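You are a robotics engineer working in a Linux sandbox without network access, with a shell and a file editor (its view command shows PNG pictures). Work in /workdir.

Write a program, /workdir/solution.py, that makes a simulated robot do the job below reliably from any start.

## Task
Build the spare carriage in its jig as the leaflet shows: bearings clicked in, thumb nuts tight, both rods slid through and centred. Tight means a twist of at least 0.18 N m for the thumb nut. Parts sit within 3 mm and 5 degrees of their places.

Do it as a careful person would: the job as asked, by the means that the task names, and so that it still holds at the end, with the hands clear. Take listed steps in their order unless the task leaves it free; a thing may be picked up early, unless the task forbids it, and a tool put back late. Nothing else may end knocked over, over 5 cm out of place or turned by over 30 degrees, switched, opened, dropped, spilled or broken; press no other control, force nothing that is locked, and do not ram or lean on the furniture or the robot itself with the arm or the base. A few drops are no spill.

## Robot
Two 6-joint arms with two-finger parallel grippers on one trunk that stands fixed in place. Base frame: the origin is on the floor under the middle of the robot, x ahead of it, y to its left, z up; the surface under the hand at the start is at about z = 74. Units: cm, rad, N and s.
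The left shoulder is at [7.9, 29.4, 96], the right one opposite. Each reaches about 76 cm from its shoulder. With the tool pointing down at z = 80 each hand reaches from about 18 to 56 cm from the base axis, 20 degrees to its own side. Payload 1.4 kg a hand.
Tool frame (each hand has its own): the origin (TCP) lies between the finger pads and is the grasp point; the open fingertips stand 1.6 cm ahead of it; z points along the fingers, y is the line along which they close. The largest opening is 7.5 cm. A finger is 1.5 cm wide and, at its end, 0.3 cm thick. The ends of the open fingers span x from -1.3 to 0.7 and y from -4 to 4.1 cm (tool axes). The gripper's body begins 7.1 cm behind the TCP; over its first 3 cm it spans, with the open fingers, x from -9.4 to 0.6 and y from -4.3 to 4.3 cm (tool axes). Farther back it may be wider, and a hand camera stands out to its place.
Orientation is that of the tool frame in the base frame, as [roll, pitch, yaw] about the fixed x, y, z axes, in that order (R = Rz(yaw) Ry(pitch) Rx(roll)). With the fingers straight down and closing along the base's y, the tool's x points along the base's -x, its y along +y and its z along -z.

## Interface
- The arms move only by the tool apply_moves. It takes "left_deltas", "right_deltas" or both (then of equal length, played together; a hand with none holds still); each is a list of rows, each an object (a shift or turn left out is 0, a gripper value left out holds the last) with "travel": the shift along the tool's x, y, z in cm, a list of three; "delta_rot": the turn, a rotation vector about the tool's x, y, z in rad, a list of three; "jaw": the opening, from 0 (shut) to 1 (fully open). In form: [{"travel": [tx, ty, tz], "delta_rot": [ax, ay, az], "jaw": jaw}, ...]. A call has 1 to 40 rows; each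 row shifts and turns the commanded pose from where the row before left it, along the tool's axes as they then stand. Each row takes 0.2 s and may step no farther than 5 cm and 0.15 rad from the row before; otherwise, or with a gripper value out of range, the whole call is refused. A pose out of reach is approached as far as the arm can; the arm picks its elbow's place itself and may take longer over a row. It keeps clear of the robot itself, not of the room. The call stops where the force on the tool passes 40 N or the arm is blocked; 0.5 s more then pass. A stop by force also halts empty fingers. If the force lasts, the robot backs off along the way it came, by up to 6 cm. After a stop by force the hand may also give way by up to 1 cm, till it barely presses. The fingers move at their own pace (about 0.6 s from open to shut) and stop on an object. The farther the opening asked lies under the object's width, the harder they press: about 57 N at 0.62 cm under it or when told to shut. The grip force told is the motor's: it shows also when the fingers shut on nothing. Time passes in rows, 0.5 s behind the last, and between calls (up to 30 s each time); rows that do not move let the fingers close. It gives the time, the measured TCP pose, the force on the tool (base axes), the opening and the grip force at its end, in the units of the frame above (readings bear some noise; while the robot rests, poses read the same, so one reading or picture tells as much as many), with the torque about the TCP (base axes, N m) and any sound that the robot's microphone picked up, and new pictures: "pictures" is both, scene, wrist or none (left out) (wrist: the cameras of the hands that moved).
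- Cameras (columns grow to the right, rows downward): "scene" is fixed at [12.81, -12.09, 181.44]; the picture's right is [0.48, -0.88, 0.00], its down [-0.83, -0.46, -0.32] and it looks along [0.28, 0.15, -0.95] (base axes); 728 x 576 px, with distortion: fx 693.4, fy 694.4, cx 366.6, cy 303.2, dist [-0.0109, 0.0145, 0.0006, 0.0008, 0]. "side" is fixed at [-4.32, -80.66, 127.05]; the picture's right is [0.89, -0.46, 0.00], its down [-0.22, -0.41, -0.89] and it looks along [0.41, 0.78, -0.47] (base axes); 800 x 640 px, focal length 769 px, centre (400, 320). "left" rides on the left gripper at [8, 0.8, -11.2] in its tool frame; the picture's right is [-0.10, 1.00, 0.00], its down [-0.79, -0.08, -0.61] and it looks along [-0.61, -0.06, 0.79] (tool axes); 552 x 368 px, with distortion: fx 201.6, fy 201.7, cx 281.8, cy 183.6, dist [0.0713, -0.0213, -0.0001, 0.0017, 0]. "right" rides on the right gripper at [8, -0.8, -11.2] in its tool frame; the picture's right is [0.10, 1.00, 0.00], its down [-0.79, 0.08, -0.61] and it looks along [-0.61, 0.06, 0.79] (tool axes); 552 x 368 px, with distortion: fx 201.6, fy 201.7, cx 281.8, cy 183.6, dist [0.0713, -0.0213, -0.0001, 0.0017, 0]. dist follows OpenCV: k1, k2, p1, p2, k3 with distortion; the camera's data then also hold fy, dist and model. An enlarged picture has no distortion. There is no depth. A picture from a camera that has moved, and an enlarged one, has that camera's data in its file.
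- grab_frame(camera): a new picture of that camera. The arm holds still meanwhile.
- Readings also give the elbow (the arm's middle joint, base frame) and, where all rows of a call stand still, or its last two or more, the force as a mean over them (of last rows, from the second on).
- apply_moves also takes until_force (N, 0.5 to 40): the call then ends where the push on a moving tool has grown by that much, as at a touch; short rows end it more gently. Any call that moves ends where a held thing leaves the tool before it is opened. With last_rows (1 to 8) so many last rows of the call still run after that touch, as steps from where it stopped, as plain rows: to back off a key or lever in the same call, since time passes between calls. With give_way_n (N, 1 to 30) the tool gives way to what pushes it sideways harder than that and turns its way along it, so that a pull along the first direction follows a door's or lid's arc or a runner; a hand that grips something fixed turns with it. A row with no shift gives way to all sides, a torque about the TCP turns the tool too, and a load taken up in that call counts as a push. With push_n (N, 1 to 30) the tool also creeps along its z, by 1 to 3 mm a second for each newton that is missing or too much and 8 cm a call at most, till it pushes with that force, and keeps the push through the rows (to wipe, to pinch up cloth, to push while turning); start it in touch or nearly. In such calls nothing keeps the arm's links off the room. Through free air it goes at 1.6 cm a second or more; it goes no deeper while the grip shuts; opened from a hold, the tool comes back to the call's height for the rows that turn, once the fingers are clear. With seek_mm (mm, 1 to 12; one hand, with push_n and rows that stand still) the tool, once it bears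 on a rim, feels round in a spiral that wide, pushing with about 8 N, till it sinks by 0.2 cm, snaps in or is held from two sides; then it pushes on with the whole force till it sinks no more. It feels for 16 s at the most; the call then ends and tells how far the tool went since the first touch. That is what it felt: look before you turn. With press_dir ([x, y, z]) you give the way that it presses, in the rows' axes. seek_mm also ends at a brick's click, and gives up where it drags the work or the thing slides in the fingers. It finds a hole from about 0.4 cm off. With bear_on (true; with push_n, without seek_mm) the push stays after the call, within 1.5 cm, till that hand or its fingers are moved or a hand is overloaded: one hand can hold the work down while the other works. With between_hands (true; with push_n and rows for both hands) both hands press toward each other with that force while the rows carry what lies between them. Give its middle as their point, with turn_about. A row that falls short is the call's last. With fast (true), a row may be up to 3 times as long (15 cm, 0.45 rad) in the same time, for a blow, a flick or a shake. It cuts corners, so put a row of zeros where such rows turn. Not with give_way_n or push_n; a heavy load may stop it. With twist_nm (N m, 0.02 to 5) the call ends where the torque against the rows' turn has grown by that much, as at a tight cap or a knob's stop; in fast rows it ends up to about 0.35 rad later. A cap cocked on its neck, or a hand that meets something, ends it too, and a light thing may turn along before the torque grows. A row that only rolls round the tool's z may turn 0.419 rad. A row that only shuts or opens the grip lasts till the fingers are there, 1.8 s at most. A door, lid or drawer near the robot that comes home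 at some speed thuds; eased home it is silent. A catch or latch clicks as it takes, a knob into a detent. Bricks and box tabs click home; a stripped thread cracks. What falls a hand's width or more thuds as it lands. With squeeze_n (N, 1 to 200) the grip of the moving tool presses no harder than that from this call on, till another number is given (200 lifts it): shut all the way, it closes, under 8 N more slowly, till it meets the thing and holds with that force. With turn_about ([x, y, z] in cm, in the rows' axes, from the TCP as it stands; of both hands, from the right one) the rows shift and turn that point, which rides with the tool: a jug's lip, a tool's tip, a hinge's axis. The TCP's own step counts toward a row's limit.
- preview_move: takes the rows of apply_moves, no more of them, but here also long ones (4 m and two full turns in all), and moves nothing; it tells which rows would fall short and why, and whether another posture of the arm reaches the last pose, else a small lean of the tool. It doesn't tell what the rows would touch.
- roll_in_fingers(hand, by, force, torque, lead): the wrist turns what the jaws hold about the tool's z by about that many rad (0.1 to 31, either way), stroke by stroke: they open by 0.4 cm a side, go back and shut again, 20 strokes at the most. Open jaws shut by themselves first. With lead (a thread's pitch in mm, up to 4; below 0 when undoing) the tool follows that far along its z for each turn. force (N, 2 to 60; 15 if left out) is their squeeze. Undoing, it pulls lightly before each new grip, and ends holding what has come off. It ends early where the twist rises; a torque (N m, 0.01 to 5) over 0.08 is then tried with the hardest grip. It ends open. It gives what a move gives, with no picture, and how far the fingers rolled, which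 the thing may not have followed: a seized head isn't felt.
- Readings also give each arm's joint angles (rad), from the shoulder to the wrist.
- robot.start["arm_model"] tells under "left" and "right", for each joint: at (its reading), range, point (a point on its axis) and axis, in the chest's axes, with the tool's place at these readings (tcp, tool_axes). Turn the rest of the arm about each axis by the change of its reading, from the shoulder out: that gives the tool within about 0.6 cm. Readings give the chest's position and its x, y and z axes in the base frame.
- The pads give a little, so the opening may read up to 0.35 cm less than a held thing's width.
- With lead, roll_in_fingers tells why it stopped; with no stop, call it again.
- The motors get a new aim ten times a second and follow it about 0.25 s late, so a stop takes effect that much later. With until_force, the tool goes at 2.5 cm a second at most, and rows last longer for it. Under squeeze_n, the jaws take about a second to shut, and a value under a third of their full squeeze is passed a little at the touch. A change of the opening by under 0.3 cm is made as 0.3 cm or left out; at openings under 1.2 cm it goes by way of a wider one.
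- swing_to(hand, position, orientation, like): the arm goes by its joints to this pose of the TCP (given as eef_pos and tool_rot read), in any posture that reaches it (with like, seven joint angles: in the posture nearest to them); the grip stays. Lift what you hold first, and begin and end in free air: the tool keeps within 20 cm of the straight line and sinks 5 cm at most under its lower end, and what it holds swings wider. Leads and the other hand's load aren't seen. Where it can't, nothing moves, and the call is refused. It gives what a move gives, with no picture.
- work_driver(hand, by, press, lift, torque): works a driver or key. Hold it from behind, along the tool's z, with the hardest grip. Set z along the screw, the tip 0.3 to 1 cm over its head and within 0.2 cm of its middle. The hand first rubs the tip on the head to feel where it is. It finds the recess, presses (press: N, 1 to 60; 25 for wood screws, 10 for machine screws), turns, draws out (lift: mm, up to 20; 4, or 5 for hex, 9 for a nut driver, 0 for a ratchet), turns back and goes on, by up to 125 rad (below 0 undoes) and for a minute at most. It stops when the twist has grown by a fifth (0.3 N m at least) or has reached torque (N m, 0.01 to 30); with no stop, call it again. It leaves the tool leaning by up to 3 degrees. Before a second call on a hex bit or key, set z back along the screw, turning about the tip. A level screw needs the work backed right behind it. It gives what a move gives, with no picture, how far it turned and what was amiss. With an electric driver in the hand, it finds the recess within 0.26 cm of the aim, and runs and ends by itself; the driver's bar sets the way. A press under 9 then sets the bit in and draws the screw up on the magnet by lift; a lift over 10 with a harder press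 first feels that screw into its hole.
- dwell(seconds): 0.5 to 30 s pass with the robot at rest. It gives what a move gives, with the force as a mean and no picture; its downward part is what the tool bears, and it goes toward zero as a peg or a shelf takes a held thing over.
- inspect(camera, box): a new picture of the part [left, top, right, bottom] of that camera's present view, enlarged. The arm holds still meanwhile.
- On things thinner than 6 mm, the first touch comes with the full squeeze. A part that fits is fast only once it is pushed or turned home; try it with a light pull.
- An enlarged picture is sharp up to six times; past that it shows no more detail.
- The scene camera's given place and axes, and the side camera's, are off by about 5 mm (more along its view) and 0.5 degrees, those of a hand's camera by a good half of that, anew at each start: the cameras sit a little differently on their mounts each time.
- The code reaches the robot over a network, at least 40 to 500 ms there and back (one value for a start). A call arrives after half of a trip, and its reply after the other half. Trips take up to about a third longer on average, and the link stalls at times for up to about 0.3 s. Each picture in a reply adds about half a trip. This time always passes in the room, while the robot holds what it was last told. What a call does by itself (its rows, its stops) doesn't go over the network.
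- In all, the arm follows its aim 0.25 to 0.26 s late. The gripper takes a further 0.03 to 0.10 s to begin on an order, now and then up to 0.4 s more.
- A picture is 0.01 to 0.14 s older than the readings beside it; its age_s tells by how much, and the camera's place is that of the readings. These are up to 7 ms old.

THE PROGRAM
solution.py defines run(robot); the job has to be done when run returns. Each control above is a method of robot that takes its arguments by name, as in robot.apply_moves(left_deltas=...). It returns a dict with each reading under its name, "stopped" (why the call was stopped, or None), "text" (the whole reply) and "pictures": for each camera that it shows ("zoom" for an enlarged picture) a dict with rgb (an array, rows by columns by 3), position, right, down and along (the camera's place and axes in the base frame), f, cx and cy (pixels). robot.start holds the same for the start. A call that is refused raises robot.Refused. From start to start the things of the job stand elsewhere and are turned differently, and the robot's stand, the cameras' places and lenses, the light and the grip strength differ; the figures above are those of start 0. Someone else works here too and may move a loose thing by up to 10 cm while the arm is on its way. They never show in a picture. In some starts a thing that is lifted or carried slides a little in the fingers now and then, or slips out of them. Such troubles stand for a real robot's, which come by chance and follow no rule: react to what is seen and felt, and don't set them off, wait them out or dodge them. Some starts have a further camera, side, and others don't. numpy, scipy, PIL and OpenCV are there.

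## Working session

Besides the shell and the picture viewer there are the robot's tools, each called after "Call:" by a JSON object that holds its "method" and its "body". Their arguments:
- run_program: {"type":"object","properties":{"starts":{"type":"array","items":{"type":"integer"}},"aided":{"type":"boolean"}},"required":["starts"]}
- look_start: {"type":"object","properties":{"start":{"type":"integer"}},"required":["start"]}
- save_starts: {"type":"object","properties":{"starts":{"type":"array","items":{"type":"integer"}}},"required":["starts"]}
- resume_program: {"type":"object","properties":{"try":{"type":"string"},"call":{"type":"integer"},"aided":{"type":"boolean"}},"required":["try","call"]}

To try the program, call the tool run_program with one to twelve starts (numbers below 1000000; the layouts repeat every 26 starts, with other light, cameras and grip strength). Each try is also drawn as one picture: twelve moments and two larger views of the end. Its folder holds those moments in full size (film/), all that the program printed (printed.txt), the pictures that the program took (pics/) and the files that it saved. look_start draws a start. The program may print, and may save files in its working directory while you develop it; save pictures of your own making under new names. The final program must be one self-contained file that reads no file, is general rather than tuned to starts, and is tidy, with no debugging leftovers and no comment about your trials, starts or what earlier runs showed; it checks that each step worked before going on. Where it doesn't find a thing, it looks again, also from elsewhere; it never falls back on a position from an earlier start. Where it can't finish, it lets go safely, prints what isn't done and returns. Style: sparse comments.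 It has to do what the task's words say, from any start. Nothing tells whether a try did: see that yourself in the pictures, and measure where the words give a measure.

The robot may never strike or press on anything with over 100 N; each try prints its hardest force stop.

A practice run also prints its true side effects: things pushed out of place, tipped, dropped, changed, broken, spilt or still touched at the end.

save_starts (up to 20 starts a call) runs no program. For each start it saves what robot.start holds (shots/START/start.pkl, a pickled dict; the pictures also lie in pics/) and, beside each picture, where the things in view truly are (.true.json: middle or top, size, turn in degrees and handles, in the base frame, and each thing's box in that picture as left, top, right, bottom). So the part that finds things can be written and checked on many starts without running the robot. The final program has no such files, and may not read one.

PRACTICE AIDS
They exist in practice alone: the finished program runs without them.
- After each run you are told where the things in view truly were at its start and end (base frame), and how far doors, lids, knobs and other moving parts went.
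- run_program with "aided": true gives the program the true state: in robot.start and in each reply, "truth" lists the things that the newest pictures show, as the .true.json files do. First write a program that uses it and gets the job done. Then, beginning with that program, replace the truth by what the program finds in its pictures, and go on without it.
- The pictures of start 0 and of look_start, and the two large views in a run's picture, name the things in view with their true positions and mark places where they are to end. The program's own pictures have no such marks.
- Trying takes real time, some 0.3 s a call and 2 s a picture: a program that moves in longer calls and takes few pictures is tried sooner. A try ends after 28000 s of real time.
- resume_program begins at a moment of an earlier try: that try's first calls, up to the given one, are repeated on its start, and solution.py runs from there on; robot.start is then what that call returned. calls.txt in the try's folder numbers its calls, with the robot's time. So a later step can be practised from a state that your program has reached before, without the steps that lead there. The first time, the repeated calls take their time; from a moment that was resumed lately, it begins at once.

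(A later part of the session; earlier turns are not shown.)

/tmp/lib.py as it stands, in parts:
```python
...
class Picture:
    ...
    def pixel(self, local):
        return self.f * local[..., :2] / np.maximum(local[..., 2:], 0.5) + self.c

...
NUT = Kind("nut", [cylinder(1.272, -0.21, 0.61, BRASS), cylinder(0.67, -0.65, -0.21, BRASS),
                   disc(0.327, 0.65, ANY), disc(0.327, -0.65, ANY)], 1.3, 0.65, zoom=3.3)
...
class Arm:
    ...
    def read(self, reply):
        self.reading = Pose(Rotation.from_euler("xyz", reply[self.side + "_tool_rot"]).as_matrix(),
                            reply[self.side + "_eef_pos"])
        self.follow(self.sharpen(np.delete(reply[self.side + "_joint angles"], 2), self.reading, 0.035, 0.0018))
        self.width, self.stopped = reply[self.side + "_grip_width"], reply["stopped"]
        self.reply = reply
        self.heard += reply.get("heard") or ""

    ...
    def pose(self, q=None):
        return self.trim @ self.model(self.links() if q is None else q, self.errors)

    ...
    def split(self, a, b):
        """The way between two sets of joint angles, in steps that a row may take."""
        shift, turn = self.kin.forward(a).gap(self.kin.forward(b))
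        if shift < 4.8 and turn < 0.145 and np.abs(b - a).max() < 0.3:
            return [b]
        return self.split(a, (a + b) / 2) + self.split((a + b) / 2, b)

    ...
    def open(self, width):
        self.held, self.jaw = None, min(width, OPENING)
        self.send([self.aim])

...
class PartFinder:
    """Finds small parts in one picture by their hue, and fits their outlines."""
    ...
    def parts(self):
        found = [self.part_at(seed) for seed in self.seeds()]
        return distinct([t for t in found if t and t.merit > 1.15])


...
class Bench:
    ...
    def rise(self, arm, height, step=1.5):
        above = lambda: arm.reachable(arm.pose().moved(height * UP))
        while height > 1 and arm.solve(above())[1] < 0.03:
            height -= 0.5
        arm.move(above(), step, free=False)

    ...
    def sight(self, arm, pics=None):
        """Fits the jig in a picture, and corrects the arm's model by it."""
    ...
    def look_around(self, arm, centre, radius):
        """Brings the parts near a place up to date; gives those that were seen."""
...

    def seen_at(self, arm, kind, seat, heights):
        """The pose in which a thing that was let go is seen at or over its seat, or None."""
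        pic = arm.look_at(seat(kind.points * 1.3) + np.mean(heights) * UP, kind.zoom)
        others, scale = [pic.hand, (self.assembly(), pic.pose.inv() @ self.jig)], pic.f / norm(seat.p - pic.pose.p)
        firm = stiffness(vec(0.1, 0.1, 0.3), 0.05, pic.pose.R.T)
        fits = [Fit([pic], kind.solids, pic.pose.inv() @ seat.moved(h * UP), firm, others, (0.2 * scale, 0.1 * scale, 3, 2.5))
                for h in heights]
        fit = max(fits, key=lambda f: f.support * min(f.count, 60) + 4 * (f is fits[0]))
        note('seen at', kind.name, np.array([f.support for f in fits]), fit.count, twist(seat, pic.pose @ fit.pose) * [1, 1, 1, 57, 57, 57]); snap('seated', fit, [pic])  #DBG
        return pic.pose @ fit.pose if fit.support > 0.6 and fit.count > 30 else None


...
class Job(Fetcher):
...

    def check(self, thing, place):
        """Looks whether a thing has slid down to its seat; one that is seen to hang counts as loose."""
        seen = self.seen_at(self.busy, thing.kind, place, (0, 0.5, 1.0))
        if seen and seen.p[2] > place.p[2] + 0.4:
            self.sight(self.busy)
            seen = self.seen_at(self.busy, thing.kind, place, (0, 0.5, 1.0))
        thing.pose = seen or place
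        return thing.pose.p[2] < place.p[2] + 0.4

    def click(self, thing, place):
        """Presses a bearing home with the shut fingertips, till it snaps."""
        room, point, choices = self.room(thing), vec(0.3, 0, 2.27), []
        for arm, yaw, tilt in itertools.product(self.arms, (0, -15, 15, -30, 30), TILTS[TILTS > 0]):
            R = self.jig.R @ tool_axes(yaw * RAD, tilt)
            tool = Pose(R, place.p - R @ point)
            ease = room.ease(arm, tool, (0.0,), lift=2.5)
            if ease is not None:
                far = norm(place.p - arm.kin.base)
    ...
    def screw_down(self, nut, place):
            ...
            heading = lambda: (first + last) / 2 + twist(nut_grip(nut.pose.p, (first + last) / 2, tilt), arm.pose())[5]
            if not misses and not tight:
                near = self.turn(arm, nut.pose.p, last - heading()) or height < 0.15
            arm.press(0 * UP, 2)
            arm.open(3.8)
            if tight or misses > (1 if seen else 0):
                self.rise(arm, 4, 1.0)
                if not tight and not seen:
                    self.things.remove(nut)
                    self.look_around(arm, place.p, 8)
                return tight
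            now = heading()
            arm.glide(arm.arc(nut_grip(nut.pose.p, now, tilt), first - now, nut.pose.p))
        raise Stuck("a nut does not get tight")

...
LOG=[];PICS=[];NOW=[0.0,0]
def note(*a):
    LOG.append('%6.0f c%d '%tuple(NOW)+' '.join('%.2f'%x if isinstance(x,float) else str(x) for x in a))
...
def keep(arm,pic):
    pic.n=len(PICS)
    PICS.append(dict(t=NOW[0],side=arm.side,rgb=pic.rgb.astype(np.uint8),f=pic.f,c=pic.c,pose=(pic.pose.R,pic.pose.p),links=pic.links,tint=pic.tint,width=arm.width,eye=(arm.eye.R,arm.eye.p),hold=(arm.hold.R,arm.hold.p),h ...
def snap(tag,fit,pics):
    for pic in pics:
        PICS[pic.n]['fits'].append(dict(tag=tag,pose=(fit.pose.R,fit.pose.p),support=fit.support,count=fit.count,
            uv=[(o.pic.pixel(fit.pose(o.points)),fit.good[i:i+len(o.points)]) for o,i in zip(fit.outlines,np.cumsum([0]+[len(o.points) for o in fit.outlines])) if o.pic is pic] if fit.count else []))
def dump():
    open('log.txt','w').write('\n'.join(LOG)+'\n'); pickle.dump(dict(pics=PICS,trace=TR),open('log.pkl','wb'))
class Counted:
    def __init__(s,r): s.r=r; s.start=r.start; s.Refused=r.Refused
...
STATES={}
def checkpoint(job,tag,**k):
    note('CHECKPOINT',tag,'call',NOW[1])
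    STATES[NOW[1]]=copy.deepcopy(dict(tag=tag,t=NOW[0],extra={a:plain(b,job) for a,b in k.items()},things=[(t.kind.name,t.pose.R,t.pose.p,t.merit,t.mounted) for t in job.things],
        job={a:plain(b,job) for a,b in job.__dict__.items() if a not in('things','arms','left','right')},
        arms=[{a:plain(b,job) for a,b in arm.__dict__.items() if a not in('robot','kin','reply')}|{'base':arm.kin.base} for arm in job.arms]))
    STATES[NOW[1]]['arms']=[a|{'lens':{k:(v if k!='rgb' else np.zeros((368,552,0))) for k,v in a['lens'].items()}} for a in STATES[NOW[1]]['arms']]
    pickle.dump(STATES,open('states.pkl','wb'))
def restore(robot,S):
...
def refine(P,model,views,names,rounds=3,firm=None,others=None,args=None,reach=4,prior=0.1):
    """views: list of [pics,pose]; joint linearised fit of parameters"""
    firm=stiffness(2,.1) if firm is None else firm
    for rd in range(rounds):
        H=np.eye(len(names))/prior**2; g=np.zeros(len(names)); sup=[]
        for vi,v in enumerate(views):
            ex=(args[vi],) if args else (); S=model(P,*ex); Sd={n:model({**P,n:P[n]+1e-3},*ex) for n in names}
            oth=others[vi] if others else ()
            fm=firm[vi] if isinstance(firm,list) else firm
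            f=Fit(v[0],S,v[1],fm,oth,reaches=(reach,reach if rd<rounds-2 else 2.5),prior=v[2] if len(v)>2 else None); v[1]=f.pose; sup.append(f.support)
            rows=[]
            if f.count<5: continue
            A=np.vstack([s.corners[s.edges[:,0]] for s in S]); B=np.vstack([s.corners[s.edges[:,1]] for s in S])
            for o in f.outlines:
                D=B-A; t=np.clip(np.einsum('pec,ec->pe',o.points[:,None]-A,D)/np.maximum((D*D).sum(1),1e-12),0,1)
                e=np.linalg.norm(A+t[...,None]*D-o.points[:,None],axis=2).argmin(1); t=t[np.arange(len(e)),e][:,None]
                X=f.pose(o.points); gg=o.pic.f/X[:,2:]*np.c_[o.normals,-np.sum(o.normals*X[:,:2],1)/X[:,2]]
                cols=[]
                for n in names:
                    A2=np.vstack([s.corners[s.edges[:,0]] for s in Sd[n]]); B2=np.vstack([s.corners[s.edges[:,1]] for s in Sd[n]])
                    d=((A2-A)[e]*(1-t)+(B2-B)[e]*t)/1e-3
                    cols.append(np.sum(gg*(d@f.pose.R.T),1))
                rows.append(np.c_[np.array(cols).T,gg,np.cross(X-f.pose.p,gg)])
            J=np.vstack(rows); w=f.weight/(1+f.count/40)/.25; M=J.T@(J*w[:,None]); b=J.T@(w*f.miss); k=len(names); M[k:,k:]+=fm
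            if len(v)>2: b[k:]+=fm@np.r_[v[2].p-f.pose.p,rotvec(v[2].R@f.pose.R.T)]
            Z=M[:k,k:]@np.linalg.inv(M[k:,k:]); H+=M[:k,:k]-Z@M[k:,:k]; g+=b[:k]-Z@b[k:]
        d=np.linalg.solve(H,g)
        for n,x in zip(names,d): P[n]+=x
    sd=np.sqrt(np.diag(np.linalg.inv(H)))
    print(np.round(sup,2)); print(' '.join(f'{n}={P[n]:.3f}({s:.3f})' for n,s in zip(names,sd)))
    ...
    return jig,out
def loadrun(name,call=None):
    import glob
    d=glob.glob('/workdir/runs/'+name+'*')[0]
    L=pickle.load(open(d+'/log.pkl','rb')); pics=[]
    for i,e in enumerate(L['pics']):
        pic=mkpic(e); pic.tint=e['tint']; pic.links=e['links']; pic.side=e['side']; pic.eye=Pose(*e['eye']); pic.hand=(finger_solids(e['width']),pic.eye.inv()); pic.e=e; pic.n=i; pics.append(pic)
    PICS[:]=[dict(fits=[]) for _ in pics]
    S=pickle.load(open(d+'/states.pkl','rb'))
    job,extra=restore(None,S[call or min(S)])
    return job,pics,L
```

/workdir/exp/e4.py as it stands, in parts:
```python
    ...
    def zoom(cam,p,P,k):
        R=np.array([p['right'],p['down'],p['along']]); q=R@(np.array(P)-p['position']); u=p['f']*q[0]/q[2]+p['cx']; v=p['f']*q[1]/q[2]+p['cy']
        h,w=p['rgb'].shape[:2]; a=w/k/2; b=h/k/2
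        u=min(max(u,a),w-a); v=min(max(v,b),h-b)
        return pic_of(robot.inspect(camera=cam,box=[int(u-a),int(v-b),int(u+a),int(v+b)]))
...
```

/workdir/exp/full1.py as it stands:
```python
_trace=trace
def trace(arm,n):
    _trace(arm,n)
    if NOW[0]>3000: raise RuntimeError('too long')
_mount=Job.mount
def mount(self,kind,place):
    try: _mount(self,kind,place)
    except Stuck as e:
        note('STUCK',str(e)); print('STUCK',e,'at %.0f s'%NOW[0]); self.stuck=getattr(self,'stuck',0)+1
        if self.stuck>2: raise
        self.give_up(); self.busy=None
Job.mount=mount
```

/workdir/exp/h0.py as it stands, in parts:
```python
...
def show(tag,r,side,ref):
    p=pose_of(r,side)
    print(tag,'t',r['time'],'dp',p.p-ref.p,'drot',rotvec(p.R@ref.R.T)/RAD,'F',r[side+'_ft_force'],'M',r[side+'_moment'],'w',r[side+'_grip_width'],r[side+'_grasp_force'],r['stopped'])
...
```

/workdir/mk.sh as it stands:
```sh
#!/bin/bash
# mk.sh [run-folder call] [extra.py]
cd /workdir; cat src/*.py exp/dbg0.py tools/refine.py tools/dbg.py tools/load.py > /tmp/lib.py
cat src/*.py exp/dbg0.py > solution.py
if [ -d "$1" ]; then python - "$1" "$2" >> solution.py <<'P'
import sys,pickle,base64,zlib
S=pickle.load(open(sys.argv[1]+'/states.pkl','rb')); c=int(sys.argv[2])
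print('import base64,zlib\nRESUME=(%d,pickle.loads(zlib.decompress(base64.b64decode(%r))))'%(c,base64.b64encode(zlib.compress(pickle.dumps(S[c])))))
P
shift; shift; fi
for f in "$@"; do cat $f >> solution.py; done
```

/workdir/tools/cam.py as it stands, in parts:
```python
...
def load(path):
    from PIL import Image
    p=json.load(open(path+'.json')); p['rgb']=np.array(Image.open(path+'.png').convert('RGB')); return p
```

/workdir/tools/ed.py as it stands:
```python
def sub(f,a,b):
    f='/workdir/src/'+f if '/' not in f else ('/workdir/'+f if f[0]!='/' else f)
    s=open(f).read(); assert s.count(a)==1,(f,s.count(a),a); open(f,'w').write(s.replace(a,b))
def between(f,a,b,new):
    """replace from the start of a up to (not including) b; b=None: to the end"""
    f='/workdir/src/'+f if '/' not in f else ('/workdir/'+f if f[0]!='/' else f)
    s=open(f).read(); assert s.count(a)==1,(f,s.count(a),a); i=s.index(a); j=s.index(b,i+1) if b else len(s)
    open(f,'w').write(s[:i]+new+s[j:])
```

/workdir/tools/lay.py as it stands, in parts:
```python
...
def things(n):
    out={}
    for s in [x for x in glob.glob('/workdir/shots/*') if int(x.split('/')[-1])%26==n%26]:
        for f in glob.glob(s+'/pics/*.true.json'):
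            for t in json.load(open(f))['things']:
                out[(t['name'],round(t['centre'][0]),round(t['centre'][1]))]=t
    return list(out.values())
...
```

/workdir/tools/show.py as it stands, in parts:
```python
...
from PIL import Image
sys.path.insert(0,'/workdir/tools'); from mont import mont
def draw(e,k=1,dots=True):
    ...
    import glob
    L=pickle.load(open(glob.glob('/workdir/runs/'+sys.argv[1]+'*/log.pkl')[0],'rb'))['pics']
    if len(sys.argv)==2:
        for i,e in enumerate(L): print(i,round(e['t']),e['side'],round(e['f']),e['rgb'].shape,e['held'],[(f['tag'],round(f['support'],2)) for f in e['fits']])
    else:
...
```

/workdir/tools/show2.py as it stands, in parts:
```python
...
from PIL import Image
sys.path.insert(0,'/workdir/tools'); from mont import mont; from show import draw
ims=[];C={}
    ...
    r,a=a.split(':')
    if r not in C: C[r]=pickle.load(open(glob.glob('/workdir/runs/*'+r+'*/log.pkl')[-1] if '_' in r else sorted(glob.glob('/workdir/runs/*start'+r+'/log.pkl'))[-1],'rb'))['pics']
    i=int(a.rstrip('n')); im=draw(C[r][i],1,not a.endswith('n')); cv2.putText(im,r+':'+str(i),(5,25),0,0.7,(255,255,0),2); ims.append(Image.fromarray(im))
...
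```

```bash
cd /workdir && python - <<'E'
import pickle,glob,numpy as np,os
from PIL import Image
L=pickle.load(open('/workdir/runs/022_start4163/log.pkl','rb'))['pics']
fs=sorted(glob.glob('/workdir/runs/022_start4163/pics/*zoom*.png'),key=lambda f:int(os.path.basename(f).split('_')[0]))
print([np.abs(np.array(Image.open(fs[i]).convert('RGB')).astype(int)-L[i]['rgb']).max() for i in (0,5,100,len(L)-1)], fs[-1])
E
cat > /tmp/p2.py <<'E'
import sys; sys.path.insert(0,'/workdir/tools')
from ed import *
sub('exp/dbg0.py',"rgb=pic.rgb.astype(np.uint8),","call=NOW[1],")
sub('exp/dbg0.py',"uv=[(o.pic.pixel(fit.pose(o.points)),","uv=[(o.pic.pixel(fit.pose(o.points)).astype(np.float32),")
sub('exp/dbg0.py',"    pickle.dump(STATES,open('states.pkl','wb'))","    pickle.dump(STATES,open('states.pkl','wb')); open('log.txt','w').write('\\n'.join(LOG)+'\\n')")
sub('exp/dbg0.py',"def dump():\n","def dump():\n    note('CPU',time.process_time())\n")
open('/workdir/tools/pics.py','w').write('''import pickle,glob,os,numpy as np
from PIL import Image
class Entry(dict):
    def __missing__(s,k):
        if k=='rgb': return np.array(Image.open(s['file']).convert('RGB'))
        raise KeyError(k)
def readlog(d):
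    L=pickle.load(open(d+'/log.pkl','rb'))
    fs=sorted(glob.glob(d+'/pics/*zoom.png'),key=lambda f:int(os.path.basename(f).split('_')[0]))
    L['pics']=[Entry(e,file=f) for e,f in zip(L['pics'],fs[len(fs)-len(L['pics']):])]
    return L
''')
sub('tools/show.py',"L=pickle.load(open(glob.glob('/workdir/runs/'+sys.argv[1]+'*/log.pkl')[0],'rb'))['pics']","from pics import readlog\n    L=readlog(glob.glob('/workdir/runs/'+sys.argv[1]+'*')[0])['pics']")
sub('tools/show.py',"round(e['f']),e['rgb'].shape,","round(e['f']),")
between('tools/show2.py',"    if r not in C:","    i=int(","    if r not in C: C[r]=readlog(glob.glob('/workdir/runs/*'+r+'*')[-1] if '_' in r else sorted(glob.glob('/workdir/runs/*start'+r))[-1])['pics']\n")
sub('tools/show2.py',"from show import draw","from show import draw; from pics import readlog")
sub('tools/load.py',"L=pickle.load(open(d+'/log.pkl','rb')); pics=[]\n    for i,e in enumerate(L['pics']):\n","import sys; sys.path.insert(0,'/workdir/tools'); from pics import readlog\n    L=readlog(d); pics=[]\n    for i,e in enumerate(L['pics']):\n        if only is not None and i not in only: pics.append(None); continue\n")
sub('tools/load.py',"def loadrun(name,call=None):","def loadrun(name,call=None,only=None):")
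sub('tools/mock.py',"else None)\n    if len(sys.argv)>3","else None,())\n    if len(sys.argv)>3")
# ---- check
sub('g_bench.py',"def seen_at(self, arm, kind, seat, heights):","def seen_at(self, arm, kind, seat, heights, enough=0.6):")
sub('g_bench.py',"if fit.support > 0.6 and fit.count > 30 else None","if fit.support > enough and fit.count > 30 else None")
between('i_job.py',"    def check(self, thing, place):","    def click(",'''    def lose(self, thing):
        """Forgets a thing that isn't where it was put, and looks for it close by."""
        self.things.remove(thing)
        self.look_around(self.busy, thing.pose.p, 8)

    def check(self, thing, place):
        """Looks whether a thing has slid down to its seat."""
        for enough in (0.6, 0.42):
            seen = self.seen_at(self.busy, thing.kind, place, (0, 0.5, 1.0), enough)
            if seen and seen.p[2] < place.p[2] + 0.4:
                return True
            self.rise(self.busy, 1.5)
            self.sight(self.busy)
        if seen:
            thing.pose = seen
        else:
            self.lose(thing)
        return False

''')
sub('i_job.py','''                    self.things.remove(nut)
                    self.look_around(arm, place.p, 8)
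''','''                    self.lose(nut)
''')
E
python /tmp/p2.py && ./mk.sh exp/full1.py && cat > /tmp/n4.py <<'E'
exec(open('/tmp/lib.py').read())
import sys
for run,idx in (('022_start4182',(124,129,135,138,139,144,145,148,149,150,152,153,169,170,181)),('022_start4176',(118,119,123,146)),('022_start4170',(174,186)),('022_start4162',(185,))):
  job,pics,L=loadrun(run,None,idx)
  for i in idx:
    pic=pics[i]; t=time.time()
    print(run[-4:],i,[(t.pose.p,t.pose.R[:,2],np.round(t.info,2)) for t in PartFinder(pic,job.things,job.table).parts() if t.kind is NUT],'%.1f'%(time.time()-t))
E
python /tmp/n4.py | sed 's/array//g'
```

```text
[np.int64(0), np.int64(0), np.int64(0), np.int64(0)] /workdir/runs/022_start4163/pics/1081_zoom.png
4182 124 [(([77.61, 24.02, 74.6 ]), ([ 0.01, -0.02,  1.  ]), ([  0.98,   0.99, 117.  ,   2.15]))] 0.2
4182 129 [(([71.9 , 25.93, 74.74]), ([-0.  , -0.01,  1.  ]), ([  0.8 ,   1.  , 114.  ,   1.98]))] 0.7
4182 135 [(([68.38, 27.31, 74.63]), ([-0.01,  0.01, -1.  ]), ([  0.91,   0.85, 110.  ,   1.94]))] 0.6
4182 138 [(([40.7 ,  0.81, 75.48]), ([ 0.71,  0.7 , -0.01]), ([  0.88,   0.98, 138.  ,   1.79]))] 0.6
4182 139 [(([40.57,  0.68, 75.92]), ([0.71, 0.69, 0.14]), ([ 0.77,  0.84, 70.  ,  1.5 ]))] 0.7
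4182 144 [(([41.32,  5.93, 74.73]), ([-0.02, -0.04, -1.  ]), ([  0.79,   0.91, 100.  ,   1.8 ]))] 6.0
4182 145 [(([41.32,  6.29, 74.82]), ([-0.01, -0.03, -1.  ]), ([  0.96,   0.89, 112.  ,   2.02]))] 0.1
4182 148 [(([40.77,  0.66, 75.38]), ([ 0.7 ,  0.71, -0.02]), ([  0.85,   0.95, 141.  ,   1.69]))] 0.7
4182 149 [(([40.49,  0.44, 75.56]), ([0.71, 0.7 , 0.01]), ([  0.81,   0.85, 117.  ,   1.7 ]))] 0.7
4182 150 [(([40.64,  0.45, 75.29]), ([ 0.71,  0.7 , -0.04]), ([  0.85,   0.77, 120.  ,   1.64]))] 0.8
4182 152 [(([40.33,  0.52, 75.2 ]), ([ 0.72, -0.69,  0.03]), ([  0.84,   0.87, 118.  ,   1.77]))] 0.7
4182 153 [(([40.45,  0.27, 74.94]), ([ 0.72, -0.69, -0.03]), ([  0.88,   0.83, 121.  ,   1.74]))] 0.8
4182 169 [(([39.8 ,  1.32, 75.54]), ([ 0.69, -0.72, -0.  ]), ([  0.76,   0.8 , 121.  ,   1.61]))] 0.7
4182 170 [(([39.88,  1.05, 75.4 ]), ([ 0.69, -0.72, -0.04]), ([  0.8 ,   0.75, 126.  ,   1.6 ]))] 0.7
4182 181 [(([33.54, 34.67, 74.65]), ([-0.  , -0.02,  1.  ]), ([  0.92,   0.93, 122.  ,   2.04]))] 0.2
4176 118 [(([46.04, 16.33, 75.47]), ([-0.31, -0.78,  0.55]), ([  0.79,   0.71, 103.  ,   1.38]))] 0.8
4176 119 [(([45.83, 16.16, 75.28]), ([-0.3 , -0.81,  0.5 ]), ([  0.72,   0.89, 132.  ,   1.6 ]))] 0.8
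4176 123 [(([36.13,  3.59, 74.97]), ([0.01, 0.  , 1.  ]), ([  0.94,   0.95, 127.  ,   1.96]))] 0.7
4176 146 [(([36.1 ,  5.75, 74.8 ]), ([-0.  , -0.01,  1.  ]), ([  0.77,   0.9 , 125.  ,   1.76]))] 0.7
4170 174 [(([47.05, 37.07, 75.19]), ([0.06, 0.42, 0.91]), ([ 0.71,  0.86, 94.  ,  1.57]))] 0.8
4170 186 [(([46.25, 12.11, 74.73]), ([ 0.  , -0.01,  1.  ]), ([  0.75,   0.91, 125.  ,   1.84]))] 0.7
4162 185 [(([37.03, -1.71, 74.99]), ([ 0.01, -0.03,  1.  ]), ([  0.84,   0.96, 121.  ,   1.86]))] 0.7
```

```bash
cd /workdir && ./mk.sh exp/full1.py && python -c "import ast;ast.parse(open('solution.py').read())" && wc -l solution.py src/*.py && free -m && ls runs | tail -15
```

```text
  2647 solution.py
   163 src/a_geom.py
   295 src/b_vision.py
   105 src/c_models.py
   295 src/d_arm.py
   372 src/e_find.py
   164 src/f_plan.py
   371 src/g_bench.py
   338 src/h_fetch.py
   451 src/i_job.py
  5201 total
               total        used        free      shared  buff/cache   available
Mem:            3984         369        2603          13        1247        3615
Swap:              0           0           0
021_start3136
021_start3138
021_start3144
022_start4161
022_start4162
022_start4163
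022_start4165
022_start4169
022_start4170
022_start4171
022_start4174
022_start4176
022_start4178
022_start4182
022_start4185
```

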